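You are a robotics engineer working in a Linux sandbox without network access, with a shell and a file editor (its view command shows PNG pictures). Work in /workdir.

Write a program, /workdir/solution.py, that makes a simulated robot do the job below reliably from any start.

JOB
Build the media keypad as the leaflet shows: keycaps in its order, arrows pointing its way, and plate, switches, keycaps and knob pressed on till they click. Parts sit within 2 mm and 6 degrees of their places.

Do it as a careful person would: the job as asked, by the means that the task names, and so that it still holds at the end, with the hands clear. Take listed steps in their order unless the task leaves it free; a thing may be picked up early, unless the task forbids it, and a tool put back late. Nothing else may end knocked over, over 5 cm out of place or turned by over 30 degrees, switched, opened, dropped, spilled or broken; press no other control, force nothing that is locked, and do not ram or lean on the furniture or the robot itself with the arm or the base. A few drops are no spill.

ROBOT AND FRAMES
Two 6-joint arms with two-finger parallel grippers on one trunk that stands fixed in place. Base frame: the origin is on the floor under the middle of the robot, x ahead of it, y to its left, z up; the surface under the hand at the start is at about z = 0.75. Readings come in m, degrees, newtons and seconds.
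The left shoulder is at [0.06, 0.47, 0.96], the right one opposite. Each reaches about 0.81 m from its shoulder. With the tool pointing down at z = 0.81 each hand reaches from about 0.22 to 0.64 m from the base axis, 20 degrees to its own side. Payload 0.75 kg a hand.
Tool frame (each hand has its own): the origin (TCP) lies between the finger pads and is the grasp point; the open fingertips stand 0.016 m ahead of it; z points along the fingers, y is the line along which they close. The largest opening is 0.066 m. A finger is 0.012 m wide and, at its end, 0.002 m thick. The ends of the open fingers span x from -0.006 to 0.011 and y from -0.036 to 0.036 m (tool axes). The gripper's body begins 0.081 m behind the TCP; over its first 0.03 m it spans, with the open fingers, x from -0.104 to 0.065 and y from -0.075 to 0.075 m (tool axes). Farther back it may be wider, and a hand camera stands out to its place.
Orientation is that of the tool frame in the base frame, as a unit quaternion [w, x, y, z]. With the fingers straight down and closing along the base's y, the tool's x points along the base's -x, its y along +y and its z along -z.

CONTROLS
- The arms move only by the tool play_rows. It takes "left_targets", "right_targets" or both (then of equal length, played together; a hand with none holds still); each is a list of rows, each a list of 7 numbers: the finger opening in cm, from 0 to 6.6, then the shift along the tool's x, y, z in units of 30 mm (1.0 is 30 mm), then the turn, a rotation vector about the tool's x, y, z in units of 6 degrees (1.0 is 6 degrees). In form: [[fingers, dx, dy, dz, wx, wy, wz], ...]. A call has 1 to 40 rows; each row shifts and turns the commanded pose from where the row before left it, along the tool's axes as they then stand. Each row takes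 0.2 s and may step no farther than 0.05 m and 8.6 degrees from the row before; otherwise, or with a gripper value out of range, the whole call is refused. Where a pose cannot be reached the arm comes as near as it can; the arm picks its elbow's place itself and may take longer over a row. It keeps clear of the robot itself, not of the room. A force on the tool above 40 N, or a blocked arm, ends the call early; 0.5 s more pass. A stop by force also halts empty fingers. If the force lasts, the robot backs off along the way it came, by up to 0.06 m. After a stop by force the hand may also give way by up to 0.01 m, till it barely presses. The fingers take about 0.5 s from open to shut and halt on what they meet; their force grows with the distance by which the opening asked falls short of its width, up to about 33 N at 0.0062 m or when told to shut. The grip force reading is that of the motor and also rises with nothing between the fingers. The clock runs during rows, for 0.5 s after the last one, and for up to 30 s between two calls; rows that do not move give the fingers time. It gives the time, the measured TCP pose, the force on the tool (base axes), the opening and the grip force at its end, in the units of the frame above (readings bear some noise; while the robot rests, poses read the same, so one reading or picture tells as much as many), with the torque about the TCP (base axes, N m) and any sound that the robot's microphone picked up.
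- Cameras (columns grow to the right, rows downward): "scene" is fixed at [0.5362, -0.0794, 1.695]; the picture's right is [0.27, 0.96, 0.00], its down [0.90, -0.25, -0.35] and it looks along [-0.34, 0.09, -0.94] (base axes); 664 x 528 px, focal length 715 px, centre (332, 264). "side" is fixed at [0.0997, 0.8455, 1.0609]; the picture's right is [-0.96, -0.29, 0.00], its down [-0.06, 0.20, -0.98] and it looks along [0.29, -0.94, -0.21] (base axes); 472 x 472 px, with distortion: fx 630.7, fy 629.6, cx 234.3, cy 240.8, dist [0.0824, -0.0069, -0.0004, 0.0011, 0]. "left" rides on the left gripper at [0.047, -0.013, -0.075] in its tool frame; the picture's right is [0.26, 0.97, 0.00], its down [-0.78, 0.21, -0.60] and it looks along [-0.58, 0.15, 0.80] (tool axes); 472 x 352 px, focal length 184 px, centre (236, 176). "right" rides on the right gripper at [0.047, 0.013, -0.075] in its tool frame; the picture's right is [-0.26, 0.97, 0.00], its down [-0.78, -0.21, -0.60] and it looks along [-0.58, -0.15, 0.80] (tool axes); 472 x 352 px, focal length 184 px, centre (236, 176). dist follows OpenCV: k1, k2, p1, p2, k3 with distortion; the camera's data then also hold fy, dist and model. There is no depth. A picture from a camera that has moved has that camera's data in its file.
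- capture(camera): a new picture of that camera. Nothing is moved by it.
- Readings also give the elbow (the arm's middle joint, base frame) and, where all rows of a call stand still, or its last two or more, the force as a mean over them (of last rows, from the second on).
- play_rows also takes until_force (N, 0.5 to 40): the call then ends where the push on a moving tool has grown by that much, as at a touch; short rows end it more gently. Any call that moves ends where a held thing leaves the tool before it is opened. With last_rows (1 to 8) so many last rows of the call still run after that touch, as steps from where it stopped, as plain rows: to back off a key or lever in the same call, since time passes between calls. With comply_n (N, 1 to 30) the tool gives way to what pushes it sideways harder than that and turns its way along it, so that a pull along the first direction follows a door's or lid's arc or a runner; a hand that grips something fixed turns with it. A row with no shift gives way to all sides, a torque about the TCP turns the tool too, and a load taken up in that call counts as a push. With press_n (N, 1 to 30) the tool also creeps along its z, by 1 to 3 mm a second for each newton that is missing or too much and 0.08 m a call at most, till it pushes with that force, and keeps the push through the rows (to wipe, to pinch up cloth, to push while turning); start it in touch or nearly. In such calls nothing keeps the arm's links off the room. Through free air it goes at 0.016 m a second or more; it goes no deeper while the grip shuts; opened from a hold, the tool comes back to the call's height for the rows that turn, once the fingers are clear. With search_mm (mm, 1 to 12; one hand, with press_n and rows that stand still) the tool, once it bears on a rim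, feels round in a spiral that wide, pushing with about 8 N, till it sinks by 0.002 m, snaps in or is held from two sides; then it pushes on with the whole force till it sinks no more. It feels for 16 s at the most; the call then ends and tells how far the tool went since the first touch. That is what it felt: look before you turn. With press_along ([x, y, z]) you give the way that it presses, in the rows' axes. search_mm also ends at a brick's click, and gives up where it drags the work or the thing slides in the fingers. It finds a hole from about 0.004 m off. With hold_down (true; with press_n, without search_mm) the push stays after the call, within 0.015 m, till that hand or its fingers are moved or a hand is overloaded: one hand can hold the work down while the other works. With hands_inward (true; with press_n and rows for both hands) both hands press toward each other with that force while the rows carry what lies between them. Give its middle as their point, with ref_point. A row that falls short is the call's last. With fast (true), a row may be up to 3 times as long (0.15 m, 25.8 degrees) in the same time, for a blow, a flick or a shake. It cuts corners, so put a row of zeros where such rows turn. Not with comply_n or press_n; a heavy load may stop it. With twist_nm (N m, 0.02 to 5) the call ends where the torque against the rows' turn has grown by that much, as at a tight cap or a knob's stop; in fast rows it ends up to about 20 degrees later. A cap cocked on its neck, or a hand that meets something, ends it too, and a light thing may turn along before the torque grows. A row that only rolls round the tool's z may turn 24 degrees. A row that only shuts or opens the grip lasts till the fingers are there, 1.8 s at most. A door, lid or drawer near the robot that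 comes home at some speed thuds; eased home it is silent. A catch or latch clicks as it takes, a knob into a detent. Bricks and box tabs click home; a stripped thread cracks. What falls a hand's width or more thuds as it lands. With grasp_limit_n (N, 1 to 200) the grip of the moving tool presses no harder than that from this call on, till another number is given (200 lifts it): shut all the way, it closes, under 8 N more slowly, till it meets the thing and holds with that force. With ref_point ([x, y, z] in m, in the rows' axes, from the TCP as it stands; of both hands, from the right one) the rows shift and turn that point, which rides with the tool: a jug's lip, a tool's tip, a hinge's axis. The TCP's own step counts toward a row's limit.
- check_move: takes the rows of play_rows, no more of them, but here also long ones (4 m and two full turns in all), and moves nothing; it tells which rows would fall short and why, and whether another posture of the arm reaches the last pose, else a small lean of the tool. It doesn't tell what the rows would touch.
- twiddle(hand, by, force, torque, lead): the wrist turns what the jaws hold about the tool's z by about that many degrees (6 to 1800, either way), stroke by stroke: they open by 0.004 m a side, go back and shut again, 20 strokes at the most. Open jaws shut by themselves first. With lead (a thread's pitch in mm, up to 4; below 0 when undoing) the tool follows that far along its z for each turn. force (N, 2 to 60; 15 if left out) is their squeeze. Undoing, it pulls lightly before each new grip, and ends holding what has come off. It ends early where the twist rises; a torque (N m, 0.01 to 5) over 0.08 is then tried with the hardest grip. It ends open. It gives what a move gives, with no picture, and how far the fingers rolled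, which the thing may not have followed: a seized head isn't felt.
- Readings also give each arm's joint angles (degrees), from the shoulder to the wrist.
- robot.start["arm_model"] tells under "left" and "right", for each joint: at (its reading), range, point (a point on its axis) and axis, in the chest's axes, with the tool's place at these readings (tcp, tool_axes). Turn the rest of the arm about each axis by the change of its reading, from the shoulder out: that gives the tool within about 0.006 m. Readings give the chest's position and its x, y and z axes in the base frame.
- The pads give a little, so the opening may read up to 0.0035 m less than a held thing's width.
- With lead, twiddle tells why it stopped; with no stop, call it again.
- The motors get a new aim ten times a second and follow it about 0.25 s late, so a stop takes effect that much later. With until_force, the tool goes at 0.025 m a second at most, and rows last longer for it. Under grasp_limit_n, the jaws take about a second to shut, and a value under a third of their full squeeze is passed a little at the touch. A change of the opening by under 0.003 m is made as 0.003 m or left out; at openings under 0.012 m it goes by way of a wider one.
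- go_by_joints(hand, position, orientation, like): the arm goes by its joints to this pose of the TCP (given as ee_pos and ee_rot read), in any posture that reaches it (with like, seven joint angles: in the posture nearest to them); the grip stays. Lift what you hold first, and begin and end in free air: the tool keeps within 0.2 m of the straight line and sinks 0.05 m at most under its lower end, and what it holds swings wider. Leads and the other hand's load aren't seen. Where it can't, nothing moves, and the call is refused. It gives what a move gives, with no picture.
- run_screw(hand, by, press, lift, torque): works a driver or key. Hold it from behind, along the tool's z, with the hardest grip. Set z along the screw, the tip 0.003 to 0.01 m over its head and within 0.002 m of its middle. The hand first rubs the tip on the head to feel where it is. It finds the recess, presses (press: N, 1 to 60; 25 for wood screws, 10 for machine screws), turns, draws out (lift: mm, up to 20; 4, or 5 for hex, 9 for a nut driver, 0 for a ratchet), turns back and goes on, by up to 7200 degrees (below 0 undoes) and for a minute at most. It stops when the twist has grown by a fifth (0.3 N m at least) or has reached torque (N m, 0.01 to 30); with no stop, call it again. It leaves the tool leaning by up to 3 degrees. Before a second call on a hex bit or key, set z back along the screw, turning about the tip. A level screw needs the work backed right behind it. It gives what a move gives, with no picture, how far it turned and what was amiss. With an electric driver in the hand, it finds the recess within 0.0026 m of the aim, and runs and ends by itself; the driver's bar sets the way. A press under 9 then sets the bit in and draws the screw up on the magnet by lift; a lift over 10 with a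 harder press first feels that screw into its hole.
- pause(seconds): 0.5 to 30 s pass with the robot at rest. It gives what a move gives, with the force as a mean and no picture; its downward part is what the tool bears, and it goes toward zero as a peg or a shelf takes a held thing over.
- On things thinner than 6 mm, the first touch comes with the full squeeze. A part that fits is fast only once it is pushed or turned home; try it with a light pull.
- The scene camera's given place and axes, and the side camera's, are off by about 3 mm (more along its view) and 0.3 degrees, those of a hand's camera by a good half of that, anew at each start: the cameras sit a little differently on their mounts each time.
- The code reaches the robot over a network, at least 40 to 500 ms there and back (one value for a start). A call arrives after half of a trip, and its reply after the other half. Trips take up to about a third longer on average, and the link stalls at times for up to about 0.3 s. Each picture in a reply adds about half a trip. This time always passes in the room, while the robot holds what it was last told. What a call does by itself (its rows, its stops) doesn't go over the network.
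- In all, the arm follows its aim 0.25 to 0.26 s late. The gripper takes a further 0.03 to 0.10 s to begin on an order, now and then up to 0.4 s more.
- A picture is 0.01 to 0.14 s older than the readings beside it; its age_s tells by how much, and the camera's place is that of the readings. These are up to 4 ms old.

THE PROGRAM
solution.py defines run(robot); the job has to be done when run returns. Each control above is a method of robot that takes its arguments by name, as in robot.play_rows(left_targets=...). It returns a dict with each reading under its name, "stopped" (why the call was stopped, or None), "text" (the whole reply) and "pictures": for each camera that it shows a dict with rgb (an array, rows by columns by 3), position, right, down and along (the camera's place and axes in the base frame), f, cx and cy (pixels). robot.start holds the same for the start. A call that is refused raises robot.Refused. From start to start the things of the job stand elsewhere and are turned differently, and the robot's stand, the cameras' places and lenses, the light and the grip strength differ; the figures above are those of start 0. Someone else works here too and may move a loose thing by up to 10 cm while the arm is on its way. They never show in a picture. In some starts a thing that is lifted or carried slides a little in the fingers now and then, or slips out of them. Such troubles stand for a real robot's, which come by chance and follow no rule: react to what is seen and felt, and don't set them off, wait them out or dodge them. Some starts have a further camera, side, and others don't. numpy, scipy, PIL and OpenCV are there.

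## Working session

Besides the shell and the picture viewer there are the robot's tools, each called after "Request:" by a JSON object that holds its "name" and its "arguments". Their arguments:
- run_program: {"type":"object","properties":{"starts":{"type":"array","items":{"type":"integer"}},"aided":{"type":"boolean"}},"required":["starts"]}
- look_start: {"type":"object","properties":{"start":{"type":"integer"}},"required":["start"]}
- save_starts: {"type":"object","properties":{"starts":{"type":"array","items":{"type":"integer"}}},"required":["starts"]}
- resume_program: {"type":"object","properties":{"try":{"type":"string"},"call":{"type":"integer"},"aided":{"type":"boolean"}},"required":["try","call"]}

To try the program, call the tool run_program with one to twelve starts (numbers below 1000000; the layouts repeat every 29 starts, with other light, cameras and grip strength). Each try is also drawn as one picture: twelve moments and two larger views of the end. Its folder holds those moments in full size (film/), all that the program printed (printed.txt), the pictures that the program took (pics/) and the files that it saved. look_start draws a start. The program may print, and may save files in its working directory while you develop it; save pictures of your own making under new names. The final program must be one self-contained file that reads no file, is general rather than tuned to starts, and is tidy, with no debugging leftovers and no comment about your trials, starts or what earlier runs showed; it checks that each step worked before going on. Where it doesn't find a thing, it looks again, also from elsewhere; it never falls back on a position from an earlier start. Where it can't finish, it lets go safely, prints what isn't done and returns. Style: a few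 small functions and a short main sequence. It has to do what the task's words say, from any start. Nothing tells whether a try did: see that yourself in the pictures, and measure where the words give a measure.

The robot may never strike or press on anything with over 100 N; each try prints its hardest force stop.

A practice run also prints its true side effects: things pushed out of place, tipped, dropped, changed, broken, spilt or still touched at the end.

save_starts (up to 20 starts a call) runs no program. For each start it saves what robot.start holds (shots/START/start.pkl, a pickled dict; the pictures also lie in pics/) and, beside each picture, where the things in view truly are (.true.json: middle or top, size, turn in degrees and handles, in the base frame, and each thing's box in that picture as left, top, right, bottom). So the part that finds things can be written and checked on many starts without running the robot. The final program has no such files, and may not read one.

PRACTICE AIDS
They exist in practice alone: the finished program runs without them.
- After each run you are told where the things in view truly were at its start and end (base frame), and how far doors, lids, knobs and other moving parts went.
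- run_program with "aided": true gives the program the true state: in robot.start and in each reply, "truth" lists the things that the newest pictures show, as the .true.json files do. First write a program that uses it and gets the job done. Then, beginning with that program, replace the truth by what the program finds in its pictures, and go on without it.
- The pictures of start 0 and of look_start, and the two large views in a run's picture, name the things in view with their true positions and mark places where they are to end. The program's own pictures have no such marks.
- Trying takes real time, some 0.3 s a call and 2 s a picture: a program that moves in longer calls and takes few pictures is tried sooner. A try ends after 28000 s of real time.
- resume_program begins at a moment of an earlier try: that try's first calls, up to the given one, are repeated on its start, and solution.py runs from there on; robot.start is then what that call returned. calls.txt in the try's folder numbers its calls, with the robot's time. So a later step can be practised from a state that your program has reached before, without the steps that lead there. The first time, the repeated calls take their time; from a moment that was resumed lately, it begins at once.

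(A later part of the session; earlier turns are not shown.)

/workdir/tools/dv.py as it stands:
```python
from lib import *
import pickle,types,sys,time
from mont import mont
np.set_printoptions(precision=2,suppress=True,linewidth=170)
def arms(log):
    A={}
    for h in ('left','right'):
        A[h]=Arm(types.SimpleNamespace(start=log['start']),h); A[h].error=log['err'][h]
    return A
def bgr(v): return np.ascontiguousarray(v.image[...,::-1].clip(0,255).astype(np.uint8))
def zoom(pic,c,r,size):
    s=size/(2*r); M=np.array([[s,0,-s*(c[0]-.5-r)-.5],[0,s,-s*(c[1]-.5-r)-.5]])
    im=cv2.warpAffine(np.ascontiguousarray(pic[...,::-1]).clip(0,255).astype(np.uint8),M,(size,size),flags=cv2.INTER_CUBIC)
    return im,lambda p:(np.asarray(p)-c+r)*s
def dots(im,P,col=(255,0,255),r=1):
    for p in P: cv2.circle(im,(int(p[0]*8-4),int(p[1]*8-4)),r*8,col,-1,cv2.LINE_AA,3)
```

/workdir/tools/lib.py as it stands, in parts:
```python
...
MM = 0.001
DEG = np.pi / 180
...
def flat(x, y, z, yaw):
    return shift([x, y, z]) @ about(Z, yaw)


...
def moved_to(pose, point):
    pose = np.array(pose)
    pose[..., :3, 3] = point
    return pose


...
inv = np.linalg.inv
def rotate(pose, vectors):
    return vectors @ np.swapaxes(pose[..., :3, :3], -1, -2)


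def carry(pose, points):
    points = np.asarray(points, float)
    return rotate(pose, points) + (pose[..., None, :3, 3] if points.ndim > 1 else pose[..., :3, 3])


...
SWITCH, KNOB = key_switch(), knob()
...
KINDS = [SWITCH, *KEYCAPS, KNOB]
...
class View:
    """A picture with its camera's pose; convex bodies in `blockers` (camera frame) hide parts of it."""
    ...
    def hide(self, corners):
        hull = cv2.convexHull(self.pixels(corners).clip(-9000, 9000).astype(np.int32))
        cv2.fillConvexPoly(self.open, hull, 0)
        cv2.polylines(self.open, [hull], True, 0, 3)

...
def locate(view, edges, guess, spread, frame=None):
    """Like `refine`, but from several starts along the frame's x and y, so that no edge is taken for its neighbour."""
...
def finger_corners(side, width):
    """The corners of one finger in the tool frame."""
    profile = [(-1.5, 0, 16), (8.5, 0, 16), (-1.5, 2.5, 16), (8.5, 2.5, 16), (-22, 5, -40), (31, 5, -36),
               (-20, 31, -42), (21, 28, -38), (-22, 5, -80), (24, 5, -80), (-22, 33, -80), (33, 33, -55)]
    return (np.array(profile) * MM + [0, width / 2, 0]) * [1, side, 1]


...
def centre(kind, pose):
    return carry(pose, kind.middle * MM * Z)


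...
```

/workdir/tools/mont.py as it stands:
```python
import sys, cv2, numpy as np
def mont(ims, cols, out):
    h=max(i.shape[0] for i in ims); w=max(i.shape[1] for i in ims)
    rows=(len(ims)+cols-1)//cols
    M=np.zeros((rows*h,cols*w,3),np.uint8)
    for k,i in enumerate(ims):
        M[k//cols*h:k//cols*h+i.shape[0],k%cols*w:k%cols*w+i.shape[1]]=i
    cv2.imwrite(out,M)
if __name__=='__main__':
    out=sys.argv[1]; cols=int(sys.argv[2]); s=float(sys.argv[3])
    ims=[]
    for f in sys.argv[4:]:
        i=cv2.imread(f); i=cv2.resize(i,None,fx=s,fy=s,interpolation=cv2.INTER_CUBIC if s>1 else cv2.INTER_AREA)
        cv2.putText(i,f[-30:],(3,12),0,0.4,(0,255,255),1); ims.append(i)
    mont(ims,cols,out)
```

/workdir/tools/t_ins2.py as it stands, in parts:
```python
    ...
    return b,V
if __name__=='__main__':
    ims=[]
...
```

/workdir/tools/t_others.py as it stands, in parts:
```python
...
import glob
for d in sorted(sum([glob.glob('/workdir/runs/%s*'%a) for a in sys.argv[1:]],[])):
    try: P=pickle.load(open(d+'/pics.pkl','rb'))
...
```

Request:
{"name": "run_program", "arguments": {"starts": [302,306,311,327,309,299], "aided": true}}

```text
start 302: the program ran to its end; ended at 1977 s after 1143 calls; force stops 0; side effects: none; picture: runs/062_start302/film.png
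truly, at the start (base frame, m): keypad case middle [0.445, 0.11, 0.774], turned -90.0 degrees; keypad circuit board middle [0.435, 0.305, 0.779], turned -90.0 degrees; switch plate middle [0.345, 0.305, 0.771], turned -90.0 degrees; key switch middle [0.372, -0.022, 0.768], turned -100.0 degrees; key switch middle [0.371, -0.141, 0.768], turned 45.0 degrees; key switch middle [0.446, -0.178, 0.768], turned 33.0 degrees; key switch middle [0.488, -0.099, 0.768], turned -137.0 degrees; key switch middle [0.379, 0.039, 0.768], turned -69.0 degrees; keycap middle [0.397, 0.074, 0.765], turned -73.0 degrees; keycap middle [0.511, 0.037, 0.754], turned 91.0 degrees; keycap middle [0.316, -0.164, 0.765], turned -2.0 degrees; keycap middle [0.461, 0.001, 0.765], turned -90.0 degrees; keycap middle [0.31, 0.083, 0.765], turned -105.0 degrees; knurled knob middle [0.265, -0.082, 0.76], turned 73.0 degrees; project board middle [0.39, 0.11, 0.759], turned -90.0 degrees; precision screwdriver middle [0.623, -0.171, 0.756], turned -6.0 degrees
truly, at the end (base frame, m): keypad case middle [0.407, 0.139, 0.774], turned 19.0 degrees; keypad circuit board middle [0.407, 0.139, 0.79], turned -161.0 degrees; switch plate middle [0.407, 0.139, 0.784], turned -161.0 degrees; key switch middle [0.386, 0.132, 0.789], turned -162.0 degrees; key switch middle [0.404, 0.138, 0.789], turned -71.0 degrees; key switch middle [0.458, 0.156, 0.789], turned 108.0 degrees; key switch middle [0.422, 0.144, 0.789], turned 108.0 degrees; key switch middle [0.44, 0.15, 0.789], turned 19.0 degrees; keycap middle [0.458, 0.156, 0.797], turned -161.0 degrees; keycap middle [0.44, 0.15, 0.797], turned -161.0 degrees; keycap middle [0.422, 0.144, 0.797], turned -162.0 degrees; keycap middle [0.404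, 0.138, 0.797], turned -162.0 degrees; keycap middle [0.386, 0.132, 0.797], turned 109.0 degrees; knurled knob middle [0.358, 0.122, 0.796], turned -21.0 degrees; ruler middle [0.301, 0.602, 0.751], turned -93.0 degrees; steel parts dish middle [0.423, 0.497, 0.771], turned -3.0 degrees
#313 the left arm was stopped: stopped in row 7 (left hand): the held thing left the tool; the commanded pose is now the measured one
end #1143

start 306: the program ran to its end; ended at 1266 s after 764 calls; force stops 0; side effects: none; picture: runs/062_start306/film.png
truly, at the start (base frame, m): keypad case middle [0.276, 0.177, 0.774], turned -105.0 degrees; keypad circuit board middle [0.385, 0.355, 0.779], turned -90.0 degrees; switch plate middle [0.295, 0.355, 0.771], turned -90.0 degrees; key switch middle [0.246, 0.062, 0.768], turned 28.0 degrees; key switch middle [0.36, 0.104, 0.768], turned -97.0 degrees; key switch middle [0.318, -0.109, 0.768], turned 114.0 degrees; key switch middle [0.347, -0.005, 0.768], turned -83.0 degrees; key switch middle [0.24, 0.016, 0.768], turned -35.0 degrees; keycap middle [0.334, -0.057, 0.765], turned -163.0 degrees; keycap middle [0.238, -0.036, 0.765], turned 19.0 degrees; keycap middle [0.403, -0.145, 0.754], turned 180.0 degrees; keycap middle [0.428, 0.079, 0.765], turned -66.0 degrees; keycap middle [0.381, -0.033, 0.765], turned 63.0 degrees; knurled knob middle [0.244, -0.119, 0.769], turned -175.0 degrees; screw tray middle [0.575, 0.45, 0.756], turned -94.0 degrees; leaflet middle [0.561, 0.167, 0.883], turned -91.0 degrees
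truly, at the end (base frame, m): keypad case middle [0.274, 0.175, 0.774], turned -106.0 degrees; keypad circuit board middle [0.274, 0.175, 0.79], turned -106.0 degrees; switch plate middle [0.274, 0.175, 0.784], turned -106.0 degrees; key switch middle [0.288, 0.227, 0.789], turned -106.0 degrees; key switch middle [0.268, 0.154, 0.789], turned -16.0 degrees; key switch middle [0.283, 0.209, 0.789], turned -16.0 degrees; keycap middle [0.288, 0.227, 0.797], turned -106.0 degrees; keycap middle [0.283, 0.209, 0.797], turned -104.0 degrees; keycap middle [0.278, 0.191, 0.797], turned -105.0 degrees; keycap middle [0.273, 0.172, 0.797], turned 165.0 degrees; keycap middle [0.268, 0.154, 0.797], turned 75.0 degrees; knurled knob middle [0.26, 0.125, 0.796], turned 143.0 degrees; steel parts dish middle [0.374, 0.549, 0.771], turned -4.0 degrees; ruler middle [0.241, 0.645, 0.751], turned -91.0 degrees; power resistor middle [0.325, 0.776, 0.758], turned -81.0 degrees; small battery middle [0.511, 0.596, 0.759], turned -87.0 degrees
end #764

start 311: the program ran to its end; ended at 2178 s after 1378 calls; force stops 0; side effects: kp plate is still touched; kp switch0 is still touched; picture: runs/062_start311/film.png
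truly, at the start (base frame, m): keypad case middle [0.39, 0.032, 0.774], turned 139.0 degrees; keypad circuit board middle [0.484, 0.207, 0.779], turned -90.0 degrees; switch plate middle [0.394, 0.207, 0.771], turned -90.0 degrees; key switch middle [0.522, -0.212, 0.768], turned -40.0 degrees; key switch middle [0.454, -0.085, 0.768], turned -66.0 degrees; key switch middle [0.346, -0.069, 0.768], turned -150.0 degrees; key switch middle [0.406, -0.147, 0.768], turned 176.0 degrees; key switch middle [0.359, -0.192, 0.768], turned -112.0 degrees; keycap middle [0.538, -0.269, 0.765], turned -36.0 degrees; keycap middle [0.488, -0.195, 0.765], turned -5.0 degrees; keycap middle [0.452, -0.275, 0.765], turned -75.0 degrees; keycap middle [0.404, -0.278, 0.765], turned 106.0 degrees; keycap middle [0.532, -0.17, 0.765], turned -12.0 degrees; knurled knob middle [0.425, -0.209, 0.769], turned -148.0 degrees; project board middle [0.439, 0.012, 0.759], turned -90.0 degrees; leaflet middle [0.668, 0.01, 0.883], turned -90.0 degrees
truly, at the end (base frame, m): keypad case middle [0.411, 0.051, 0.774], turned -136.0 degrees; keypad circuit board middle [0.411, 0.051, 0.79], turned -136.0 degrees; switch plate middle [0.411, 0.051, 0.784], turned -136.0 degrees; key switch middle [0.408, 0.049, 0.793], turned -45.0 degrees; key switch middle [0.423, 0.062, 0.789], turned -45.0 degrees; key switch middle [0.45, 0.089, 0.789], turned -46.0 degrees; key switch middle [0.436, 0.076, 0.789], turned -136.0 degrees; key switch middle [0.36, -0.193, 0.768], turned -112.0 degrees; keycap middle [0.539, -0.27, 0.765], turned -36.0 degrees; keycap middle [0.489, -0.196, 0.765], turned -5.0 degrees; keycap middle [0.453, -0.276, 0.765], turned -75.0 degrees; keycap middle [0.405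, -0.279, 0.765], turned 106.0 degrees; keycap middle [0.533, -0.171, 0.765], turned -12.0 degrees; knurled knob middle [0.488, -0.239, 0.769], turned -148.0 degrees; project board middle [0.44, 0.011, 0.759], turned -90.0 degrees; leaflet middle [0.668, 0.01, 0.883], turned -90.0 degrees
#435 the switch would not go in
#682 the switch would not go in
#930 the switch would not go in
#1378 the switch would not go in
GAVE UP enough
end #1378

start 327: the program ran to its end; ended at 983 s after 786 calls; force stops 0; side effects: none; picture: runs/062_start327/film.png
truly, at the start (base frame, m): keypad case middle [0.306, 0.196, 0.774], turned -162.0 degrees; keypad circuit board middle [0.375, 0.35, 0.779], turned -90.0 degrees; switch plate middle [0.285, 0.351, 0.771], turned -90.0 degrees; key switch middle [0.406, 0.105, 0.768], turned -66.0 degrees; key switch middle [0.237, 0.072, 0.768], turned 155.0 degrees; key switch middle [0.323, 0.123, 0.768], turned -108.0 degrees; key switch middle [0.36, -0.121, 0.768], turned -45.0 degrees; key switch middle [0.43, -0.055, 0.768], turned -45.0 degrees; keycap middle [0.359, 0.053, 0.765], turned 158.0 degrees; keycap middle [0.228, -0.092, 0.765], turned -178.0 degrees; keycap middle [0.37, -0.006, 0.765], turned 89.0 degrees; keycap middle [0.411, 0.042, 0.765], turned 180.0 degrees; keycap middle [0.272, 0.126, 0.765], turned 83.0 degrees; knurled knob middle [0.265, -0.136, 0.769], turned 34.0 degrees; project board middle [0.329, 0.156, 0.759], turned -90.0 degrees; leaflet middle [0.568, 0.16, 0.883], turned -90.0 degrees
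truly, at the end (base frame, m): keypad case middle [0.306, 0.2, 0.774], turned -161.0 degrees; keypad circuit board middle [0.305, 0.2, 0.79], turned 19.0 degrees; switch plate middle [0.306, 0.2, 0.784], turned 19.0 degrees; key switch middle [0.254, 0.182, 0.789], turned 109.0 degrees; key switch middle [0.327, 0.207, 0.789], turned 18.0 degrees; key switch middle [0.29, 0.195, 0.789], turned -71.0 degrees; key switch middle [0.272, 0.188, 0.789], turned -71.0 degrees; keycap middle [0.254, 0.182, 0.797], turned 19.0 degrees; keycap middle [0.272, 0.188, 0.797], turned 18.0 degrees; keycap middle [0.29, 0.195, 0.797], turned 20.0 degrees; keycap middle [0.309, 0.201, 0.797], turned -71.0 degrees; keycap middle [0.327, 0.207, 0.797], turned 19.0 degrees; knurled knob middle [0.354, 0.217, 0.796], turned -93.0 degrees; steel parts dish middle [0.386, 0.551, 0.771], turned 2.0 degrees; ruler middle [0.252, 0.654, 0.751], turned -90.0 degrees; power resistor middle [0.332, 0.729, 0.758], turned -83.0 degrees
#315 the left arm was stopped: stopped in row 2 (left hand): the held thing left the tool; the commanded pose is now the measured one
end #786

start 309: the program ran to its end; ended at 1114 s after 812 calls; force stops 3, the hardest at 46 N; side effects: kp cap yellow is still touched; kp plate is still touched; picture: runs/062_start309/film.png
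truly, at the start (base frame, m): keypad case middle [0.444, 0.155, 0.774], turned -90.0 degrees; keypad circuit board middle [0.435, 0.35, 0.779], turned -90.0 degrees; switch plate middle [0.345, 0.351, 0.771], turned -90.0 degrees; key switch middle [0.441, 0.046, 0.768], turned -146.0 degrees; key switch middle [0.458, -0.102, 0.768], turned -37.0 degrees; key switch middle [0.341, -0.191, 0.757], turned -1.0 degrees; key switch middle [0.302, 0.024, 0.768], turned 73.0 degrees; key switch middle [0.332, -0.081, 0.77], turned -90.0 degrees; keycap middle [0.396, 0.043, 0.765], turned 129.0 degrees; keycap middle [0.404, -0.033, 0.765], turned 132.0 degrees; keycap middle [0.396, 0.086, 0.765], turned 37.0 degrees; keycap middle [0.355, 0.126, 0.765], turned -95.0 degrees; keycap middle [0.297, -0.09, 0.765], turned -30.0 degrees; knurled knob middle [0.385, -0.131, 0.769], turned 67.0 degrees; project board middle [0.389, 0.155, 0.759], turned -90.0 degrees; leaflet middle [0.618, 0.16, 0.883], turned -90.0 degrees
truly, at the end (base frame, m): keypad case middle [0.434, 0.155, 0.774], turned -99.0 degrees; keypad circuit board middle [0.434, 0.156, 0.79], turned 81.0 degrees; switch plate middle [0.434, 0.155, 0.784], turned 81.0 degrees; key switch middle [0.429, 0.121, 0.79], turned 172.0 degrees; key switch middle [0.435, 0.159, 0.789], turned 170.0 degrees; key switch middle [0.426, 0.102, 0.79], turned -100.0 degrees; key switch middle [0.432, 0.14, 0.79], turned -100.0 degrees; key switch middle [0.437, 0.177, 0.789], turned -99.0 degrees; keycap middle [0.426, 0.102, 0.797], turned 80.0 degrees; keycap middle [0.429, 0.121, 0.797], turned 81.0 degrees; keycap middle [0.433, 0.411, 0.77], turned 161.0 degrees; keycap middle [0.355, 0.126, 0.765], turned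 -95.0 degrees; keycap middle [0.298, -0.09, 0.765], turned -30.0 degrees; knurled knob middle [0.385, -0.13, 0.769], turned 67.0 degrees; steel parts dish middle [0.42, 0.553, 0.771], turned -1.0 degrees; case screw middle [0.602, 0.457, 0.756], turned 50.0 degrees
#691 the yellow keycap did not click
#749 the left arm was stopped: stopped in row 1 (left hand): the force on the tool passed its limit at 46 N (the readings are from after the stop); the commanded pose is now the measured one
#781 the left arm was stopped: stopped in row 1 (left hand): the force on the tool passed its limit at 42 N (the readings are from after the stop); the commanded pose is now the measured one
#812 the yellow keycap is not in the left hand as it should be
GAVE UP enough
end #812

start 299: the program ran to its end; ended at 212 s after 147 calls; force stops 0; side effects: none; picture: runs/062_start299/film.png
truly, at the start (base frame, m): keypad case middle [0.341, 0.114, 0.774], turned -21.0 degrees; keypad circuit board middle [0.377, 0.261, 0.779], turned -88.0 degrees; switch plate middle [0.287, 0.258, 0.771], turned -88.0 degrees; key switch middle [0.245, -0.011, 0.768], turned -48.0 degrees; key switch middle [0.348, 0.035, 0.768], turned 113.0 degrees; key switch middle [0.261, -0.062, 0.768], turned 54.0 degrees; key switch middle [0.319, -0.064, 0.768], turned 90.0 degrees; key switch middle [0.329, -0.245, 0.757], turned 7.0 degrees; keycap middle [0.322, -0.149, 0.765], turned -165.0 degrees; keycap middle [0.376, -0.202, 0.765], turned -101.0 degrees; keycap middle [0.362, -0.237, 0.761], turned 22.0 degrees; keycap middle [0.433, -0.22, 0.765], turned 176.0 degrees; keycap middle [0.439, 0.039, 0.765], turned -54.0 degrees; knurled knob middle [0.301, 0.005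, 0.769], turned -46.0 degrees; precision screwdriver middle [0.573, -0.222, 0.756], turned -6.0 degrees; precision screwdriver middle [0.583, -0.254, 0.756], turned 3.0 degrees
truly, at the end (base frame, m): keypad case middle [0.341, 0.114, 0.774], turned -21.0 degrees; keypad circuit board middle [0.341, 0.114, 0.79], turned -22.0 degrees; switch plate middle [0.349, 0.15, 0.784], turned -25.0 degrees; key switch middle [0.245, -0.011, 0.768], turned -48.0 degrees; key switch middle [0.348, 0.035, 0.768], turned 113.0 degrees; key switch middle [0.261, -0.062, 0.768], turned 54.0 degrees; key switch middle [0.319, -0.064, 0.768], turned 90.0 degrees; key switch middle [0.329, -0.245, 0.757], turned 7.0 degrees; keycap middle [0.322, -0.149, 0.765], turned -165.0 degrees; keycap middle [0.376, -0.202, 0.765], turned -101.0 degrees; keycap middle [0.362, -0.237, 0.761], turned 22.0 degrees; keycap middle [0.433, -0.22, 0.765], turned 176.0 degrees; keycap middle [0.439, 0.039, 0.765], turned -54.0 degrees; knurled knob middle [0.301, 0.005, 0.769], turned -46.0 degrees; ruler middle [0.239, 0.564, 0.751], turned -90.0 degrees; steel parts dish middle [0.38, 0.46, 0.771], turned 0.0 degrees
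#92 the left arm was stopped: stopped in row 11 (left hand): the held thing left the tool; the commanded pose is now the measured one
#129 the left hand cannot get at the plate
#138 the left hand cannot get at the plate
#147 the left hand cannot get at the plate
GAVE UP enough
end #147
```

```bash
cd /workdir/tools && cat > t_contact.py <<'E'
from dv import *
import glob
def load(f):
    r=pickle.load(open(f,'rb')); r['kind']=KINDS[r['kind']]; return r
def view_of(r):
    return View(r['pic'],r['cam'],[carry(inv(r['mount']),finger_corners(s,r['width'])) for s in(-1,1)])
def true_miss(r):
    T=r['truth']; pl=[t for t in T if 'plate' in t['name']]
    if not pl: return None
    pl=pl[0]; k=r['kind']; name='switch' if k is SWITCH else 'knob' if k is KNOB else 'keycap'
    F=flat(*pl['centre'],pl['yaw']*DEG); want=np.array([r['seat'][0,3]/MM,0,{'switch':5.3,'knob':12,'keycap':13}[name]])
    c=[carry(inv(F),t['centre'])/MM-want for t in T if name in t['name'] and 'plate' not in t['name']]
    return min(c,key=lambda v:np.linalg.norm(v[:2])) if c else None
def seen(r,sz=2,hs=(1.5,0.7,1,2,4,2)):
    v=view_of(r); k=r['kind']; g=r['tool']@r['held']; fr=moved_to(r['tool'],centre(k,g))
    p,q=locate(v,k.edges,g,hs,fr); v.hide(carry(inv(r['cam'])@p,k.corners))
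    kp,q2=locate(v,r['edges'],r['pose'],(2,2,sz,.4,.4,1),r['pose']@r['seat'])
    return (inv(kp@r['seat'])@p)[:3,3]/MM,q,q2,(inv(r['pose']@r['seat'])@kp@r['seat'])[:3,3]/MM,(inv(fr)@p@inv(g)@fr)[:3,3]/MM
if __name__=='__main__':
  for d in sorted(glob.glob('/workdir/runs/%s*'%sys.argv[1])):
    for f in sorted(glob.glob(d+'/rec*.pkl'))[:int(sys.argv[3])]:
        r=load(f)
        if sys.argv[2] not in r['kind'].name: continue
        s,q,q2,dk,dp=seen(r); t=true_miss(r); f1=lambda v:' '.join('%5.1f'%x for x in v) if v is not None else ' '*17
        m=None if r['miss'] is None else rotate(inv(r['pose']),r['miss'])
        print(f[21:-4].replace('/rec',' '),'%-7s'%r['what'],'true',f1(t),'| seen',f1(s),'| arm',f1(m),'| dk',f1(dk),'q%.2f %.2f'%(q,q2))
E
python3 t_contact.py 062_start302 keycap 200;  python3 t_contact.py 062_start309 keycap 200
```

```text
rt302 017 hover   true  -1.9   0.5  11.0 | seen  -1.4   1.6   9.9 | arm                   | dk  -0.1   0.1   0.3 q0.64 0.65
rt302 018 off     true   0.4  -2.3   3.0 | seen   1.1  -1.8   2.3 | arm  -0.0   1.1   1.9 | dk  -0.3  -0.2  -0.5 q0.64 0.66
rt302 019 off     true  -0.0   0.9   1.0 | seen   0.3   0.7   0.3 | arm  -0.9   0.3   0.5 | dk   0.6  -0.8  -0.1 q0.64 0.66
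rt302 020 contact true  -0.0   0.9   1.0 | seen   0.3   0.6   0.5 | arm   0.3   0.4   1.2 | dk   0.4  -0.1   0.4 q0.64 0.65
rt302 021 clicked true  -0.3   0.9   0.0 | seen   0.5   0.1  -1.0 | arm   0.3   0.4   1.2 | dk   0.4  -1.9   0.3 q0.61 0.65
rt302 022 hover   true   3.1   1.4  11.0 | seen   1.7   1.0   9.6 | arm                   | dk  -0.0   0.1   0.3 q0.52 0.73
rt302 023 off     true   1.8   0.7   3.0 | seen   0.7   0.9   1.5 | arm  -0.6   0.3   1.0 | dk  -0.1   0.1  -0.6 q0.64 0.73
rt302 024 off     true  -0.4   0.4   1.0 | seen  -0.7   0.1   0.6 | arm   0.2  -1.5   1.1 | dk  -0.4   0.2   0.8 q0.64 0.73
rt302 025 contact true  -0.4   0.4   1.0 | seen  -0.8   0.0   0.4 | arm  -0.8  -0.1  -0.1 | dk   0.1  -0.1   0.0 q0.62 0.73
rt302 026 clicked true  -0.4   0.4   0.0 | seen  -0.8  -0.3  -1.5 | arm  -0.8  -0.1  -0.1 | dk   0.2  -0.3  -0.0 q0.66 0.74
rt302 027 hover   true  -1.1   2.1  12.0 | seen  -1.7   2.0  11.6 | arm                   | dk   0.0   0.1   0.2 q0.55 0.71
rt302 028 off     true  -1.2   5.3   4.0 | seen  -1.6   4.6   2.9 | arm   0.2   2.0   2.5 | dk   0.0  -0.4  -0.8 q0.58 0.72
rt302 029 off     true  -0.5   4.0   3.0 | seen  -1.7   3.3   2.1 | arm  -0.3   0.6   2.7 | dk  -0.0   0.2   0.0 q0.59 0.70
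rt302 030 contact true   0.2  -0.4   1.0 | seen  -0.7  -0.4   0.8 | arm  -0.6  -0.3   0.6 | dk   0.2  -0.1   0.0 q0.60 0.71
rt302 031 clicked true   0.2   0.2   0.0 | seen  -0.6  -0.3  -1.0 | arm  -0.6  -0.3   0.6 | dk   0.6  -2.2   0.0 q0.60 0.71
rt302 032 hover   true  -0.8   3.5  12.0 | seen  -1.1   2.8  10.8 | arm                   | dk  -0.0   0.2   0.2 q0.49 0.69
rt302 033 off     true   0.1  -0.0   3.0 | seen  -0.2  -0.6   2.4 | arm  -0.7   1.7   1.5 | dk  -0.1  -0.0  -0.7 q0.54 0.73
rt302 034 off     true  -1.2  -0.7   4.0 | seen  -1.6  -0.7   3.0 | arm   0.6  -0.4   3.6 | dk  -0.1   0.2   0.4 q0.50 0.71
rt302 035 contact true   0.1  -0.0   1.0 | seen  -0.2  -0.4   0.8 | arm  -0.6  -0.6   1.4 | dk  -0.3   0.0   0.7 q0.55 0.70
rt302 036 clicked true   0.1  -0.0   0.0 | seen  -0.4  -0.1  -0.8 | arm  -0.6  -0.6   1.4 | dk  -0.2   0.1   0.7 q0.52 0.67
rt302 037 hover   true   1.9  -0.9  11.0 | seen   0.9  -1.2   9.9 | arm                   | dk  -0.0   0.1   0.2 q0.61 0.69
rt302 038 off     true   1.3   3.6   3.0 | seen   0.1   3.7   1.6 | arm   0.3   0.8   1.1 | dk   0.1  -0.1  -0.6 q0.61 0.65
rt302 039 off     true  -0.3  -1.2   3.0 | seen  -1.3  -2.1   1.0 | arm   0.5   0.1   1.7 | dk   0.1  -0.2   0.4 q0.52 0.69
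rt302 040 contact true   0.0  -0.2   1.0 | seen  -0.8  -0.1  -0.3 | arm  -0.9  -0.2   0.3 | dk  -0.1  -0.1   0.8 q0.58 0.68
rt302 041 clicked true   0.0  -0.2   0.0 | seen  -0.9  -0.2  -2.0 | arm  -0.9  -0.2   0.3 | dk  -0.0  -0.4   0.8 q0.59 0.69
rt309 020 hover   true   0.1  -0.9  11.0 | seen  -0.0  -1.4  12.4 | arm                   | dk  -0.1  -0.1   0.4 q0.45 0.56
rt309 021 off     true  -1.8  -3.0   3.0 | seen  -1.2  -3.3   3.9 | arm  -0.2  -0.6   2.6 | dk   0.3   0.3  -0.9 q0.45 0.57
rt309 022 off     true   2.0   1.2   3.0 | seen   1.8   1.4   4.3 | arm  -0.7  -0.2   4.1 | dk  -0.5   0.1   0.1 q0.46 0.57
rt309 023 contact true  -0.9   0.1   1.0 | seen   1.5  -0.1   2.7 | arm   0.1  -0.3   1.9 | dk   0.3   0.1  -0.1 q0.47 0.58
rt309 024 clicked true   0.1   0.1   0.0 | seen   0.6  -0.4   0.7 | arm   0.1  -0.3   1.9 | dk   0.2   0.4  -0.1 q0.51 0.57
rt309 025 hover   true  -1.0   0.7  11.0 | seen   0.2   0.6   8.9 | arm                   | dk  -0.1  -0.0   0.5 q0.55 0.53
rt309 026 off     true  -0.1   2.8   3.0 | seen   1.0   2.7   0.8 | arm   1.1   0.4   0.4 | dk   0.4   0.4  -0.7 q0.55 0.55
rt309 027 off     true  -1.0  -0.3   1.0 | seen   0.3   0.5  -0.4 | arm   2.3  -1.9  -0.6 | dk  -0.2  -0.1   0.4 q0.40 0.54
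rt309 028 contact true   0.0  -0.2   1.0 | seen   0.3   0.0  -0.5 | arm   0.5  -0.1  -0.7 | dk  -0.2  -0.1   0.4 q0.40 0.53
rt309 029 clicked true   0.0  -0.2   0.0 | seen  -0.5   0.3  -0.6 | arm   0.5  -0.1  -0.7 | dk  -0.0   0.0   0.2 q0.50 0.54
rt309 030 hover   true   1.0  -0.5  10.0 | seen  -0.6  -0.1   9.0 | arm                   | dk   0.0   0.1   0.1 q0.48 0.54
rt309 031 off     true   1.0   0.5   1.0 | seen  -0.4   0.0   1.2 | arm   1.1  -1.5   0.1 | dk   0.1   0.2  -0.6 q0.48 0.57
rt309 032 off     true   5.9   1.6   1.0 | seen   4.5   2.1   0.7 | arm   1.1   0.6   0.0 | dk  -0.0  -0.1   0.0 q0.54 0.59
rt309 033 contact true   3.0   0.5   3.0 | seen   1.5   0.5   2.3 | arm   0.6   0.6   1.4 | dk  -0.4   0.1   0.3 q0.51 0.57
rt309 034 pushed  true   2.9   1.5   3.0 | seen   1.4   1.6   1.6 | arm   0.6   0.6   1.4 | dk  -0.5   0.2   0.3 q0.53 0.57
```

```bash
cd /workdir/tools && python3 t_contact.py 062_start311 switch 36
```

```text
rt311 001 hover   true   1.8  -1.4  10.7 | seen   1.8  -1.3  10.9 | arm                   | dk  -0.1   0.1   0.2 q0.53 0.72
rt311 002 off     true  -1.1   0.0   4.7 | seen  -1.8   0.1   4.7 | arm  -0.4   1.6   3.8 | dk  -0.3  -0.1  -0.6 q0.51 0.72
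rt311 003 contact true  -1.1   0.0   3.7 | seen  -0.3   0.7   3.6 | arm  -0.2   0.9   3.5 | dk   0.2   0.3   0.0 q0.51 0.69
rt311 004 contact true  -0.3   0.7   3.7 | seen   0.1   0.7   3.8 | arm  -0.1   1.2   4.1 | dk  -0.1   0.6   0.3 q0.53 0.69
rt311 005 contact true   0.4   1.4   4.7 | seen   0.8   2.0   5.1 | arm   0.8   1.5   5.0 | dk  -0.1  -0.3  -0.2 q0.52 0.69
rt311 006 contact true  -1.1   0.0   3.7 | seen  -0.3   0.8   4.0 | arm  -0.7   1.4   4.7 | dk  -0.3   0.7   0.7 q0.52 0.70
rt311 007 contact true  -0.3   0.7   3.7 | seen  -0.1   0.7   3.9 | arm  -0.0   0.0   4.1 | dk   0.2  -0.7   0.2 q0.54 0.70
rt311 008 contact true   0.4   0.0   3.7 | seen   0.9   0.7   3.7 | arm   0.2   0.6   4.2 | dk  -0.2  -0.1   0.2 q0.52 0.68
rt311 009 contact true  -2.5  -1.4   4.7 | seen  -2.1  -1.1   5.3 | arm  -1.5  -0.7   5.6 | dk  -0.2   0.3   0.3 q0.53 0.72
rt311 010 contact true  -0.3   0.7   3.7 | seen  -0.3   0.8   4.2 | arm  -0.1  -0.3   4.6 | dk   0.1  -0.3   0.3 q0.53 0.70
rt311 011 contact true   0.4  -1.4   4.7 | seen   0.3  -1.5   5.2 | arm  -0.6   0.3   6.4 | dk  -1.0   1.1   1.1 q0.53 0.72
rt311 012 contact true   1.1   0.7   3.7 | seen   0.6   0.8   3.7 | arm  -0.7   1.1   4.4 | dk   0.1   0.4   0.4 q0.52 0.68
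rt311 013 contact true  -3.2  -0.7   4.7 | seen  -3.2  -0.3   5.2 | arm  -1.7  -0.3   5.1 | dk  -0.4   0.1   0.0 q0.56 0.73
rt311 014 contact true  -1.1   2.8   4.7 | seen  -0.0   2.8   5.1 | arm  -0.2   1.4   5.7 | dk  -0.0   0.3   0.5 q0.54 0.71
rt311 015 contact true  -1.1   0.0   3.7 | seen  -0.3   0.1   4.0 | arm  -0.3   1.2   4.3 | dk  -0.1  -0.3   0.1 q0.54 0.70
rt311 016 hover   true   1.1  -0.7   9.7 | seen   1.4  -0.4   9.8 | arm                   | dk   0.0  -0.1   0.1 q0.58 0.73
rt311 017 contact true  -0.3   0.7   3.7 | seen   0.1   0.8   4.1 | arm  -0.3   0.8   3.6 | dk  -0.2   0.1  -0.2 q0.56 0.69
rt311 018 contact true  -1.8  -0.7   4.7 | seen  -1.7  -0.7   5.3 | arm  -1.4   0.8   5.9 | dk   0.2   1.4   0.7 q0.54 0.71
rt311 019 contact true  -0.3   0.7   3.7 | seen  -0.2   0.9   4.3 | arm  -0.3   0.8   4.7 | dk   0.0  -0.0   0.4 q0.56 0.70
rt311 020 contact true  -0.3   0.7   3.7 | seen   0.0   0.9   4.3 | arm  -0.3   0.8   4.4 | dk  -0.2   0.0   0.2 q0.56 0.70
rt311 021 contact true  -0.3   0.7   3.7 | seen  -0.1   0.6   4.4 | arm  -0.4   0.5   4.6 | dk  -0.1   0.1   0.4 q0.56 0.70
rt311 022 contact true   0.4   1.4   3.7 | seen   0.3   0.8   4.2 | arm  -0.1   1.3   6.0 | dk   0.3   0.6   1.7 q0.56 0.69
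rt311 023 contact true  -1.1   0.0   4.7 | seen  -1.0  -0.4   5.6 | arm  -0.1  -0.1   5.6 | dk   0.1   0.1   0.1 q0.55 0.72
rt311 024 contact true   0.4   1.4   3.7 | seen   1.0   0.9   4.3 | arm   0.9   0.3   4.2 | dk  -0.2   0.2  -0.3 q0.54 0.70
rt311 025 contact true  -0.3   0.7   3.7 | seen  -0.0   0.5   4.5 | arm  -0.3   0.8   4.5 | dk  -0.2  -0.4   0.1 q0.56 0.69
rt311 026 contact true   0.4   1.4   3.7 | seen   0.5   0.9   4.6 | arm  -1.1   1.3   4.8 | dk  -0.2   0.5  -0.0 q0.55 0.70
rt311 027 contact true  -1.8  -0.7   4.7 | seen  -1.3  -1.0   5.1 | arm   0.0   0.7   6.6 | dk  -0.3   1.5   1.4 q0.57 0.70
rt311 028 contact true  -0.3   0.7   3.7 | seen  -0.1   0.8   4.4 | arm  -0.2  -0.4   4.7 | dk   0.0   0.3   0.4 q0.55 0.70
rt311 029 contact true  -0.3   0.7   3.7 | seen  -0.2   1.0   4.6 | arm  -0.7   2.3   4.9 | dk  -0.5  -0.1   0.3 q0.56 0.69
rt311 030 hover   true   2.5   0.7   9.7 | seen   2.1   0.1   9.5 | arm                   | dk   0.0   0.1   0.3 q0.58 0.72
rt311 031 off     true   2.5  -2.1   4.7 | seen   1.7  -2.1   5.0 | arm  -0.5  -0.1   4.1 | dk   0.0  -0.2  -0.9 q0.53 0.68
rt311 032 contact true   0.4   0.0   3.7 | seen   0.1   0.0   4.2 | arm  -0.8   0.5   4.5 | dk  -0.9   0.6   0.4 q0.56 0.69
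rt311 033 contact true  -0.3  -2.1   4.7 | seen  -1.0  -2.1   5.4 | arm  -0.8   1.1   7.4 | dk  -0.0   3.1   1.9 q0.55 0.70
rt311 034 contact true  -0.3   0.7   3.7 | seen   0.0   0.4   4.5 | arm   0.1   0.7   4.7 | dk   0.2   0.3   0.3 q0.57 0.70
rt311 035 contact true   0.4   0.0   3.7 | seen  -0.2  -0.4   4.5 | arm  -0.4  -0.5   4.4 | dk  -0.1  -0.2  -0.0 q0.56 0.70
rt311 036 contact true   0.4   1.4   3.7 | seen   0.5   0.7   4.4 | arm   0.5   1.0   4.8 | dk  -0.2   0.2   0.2 q0.56 0.69
```

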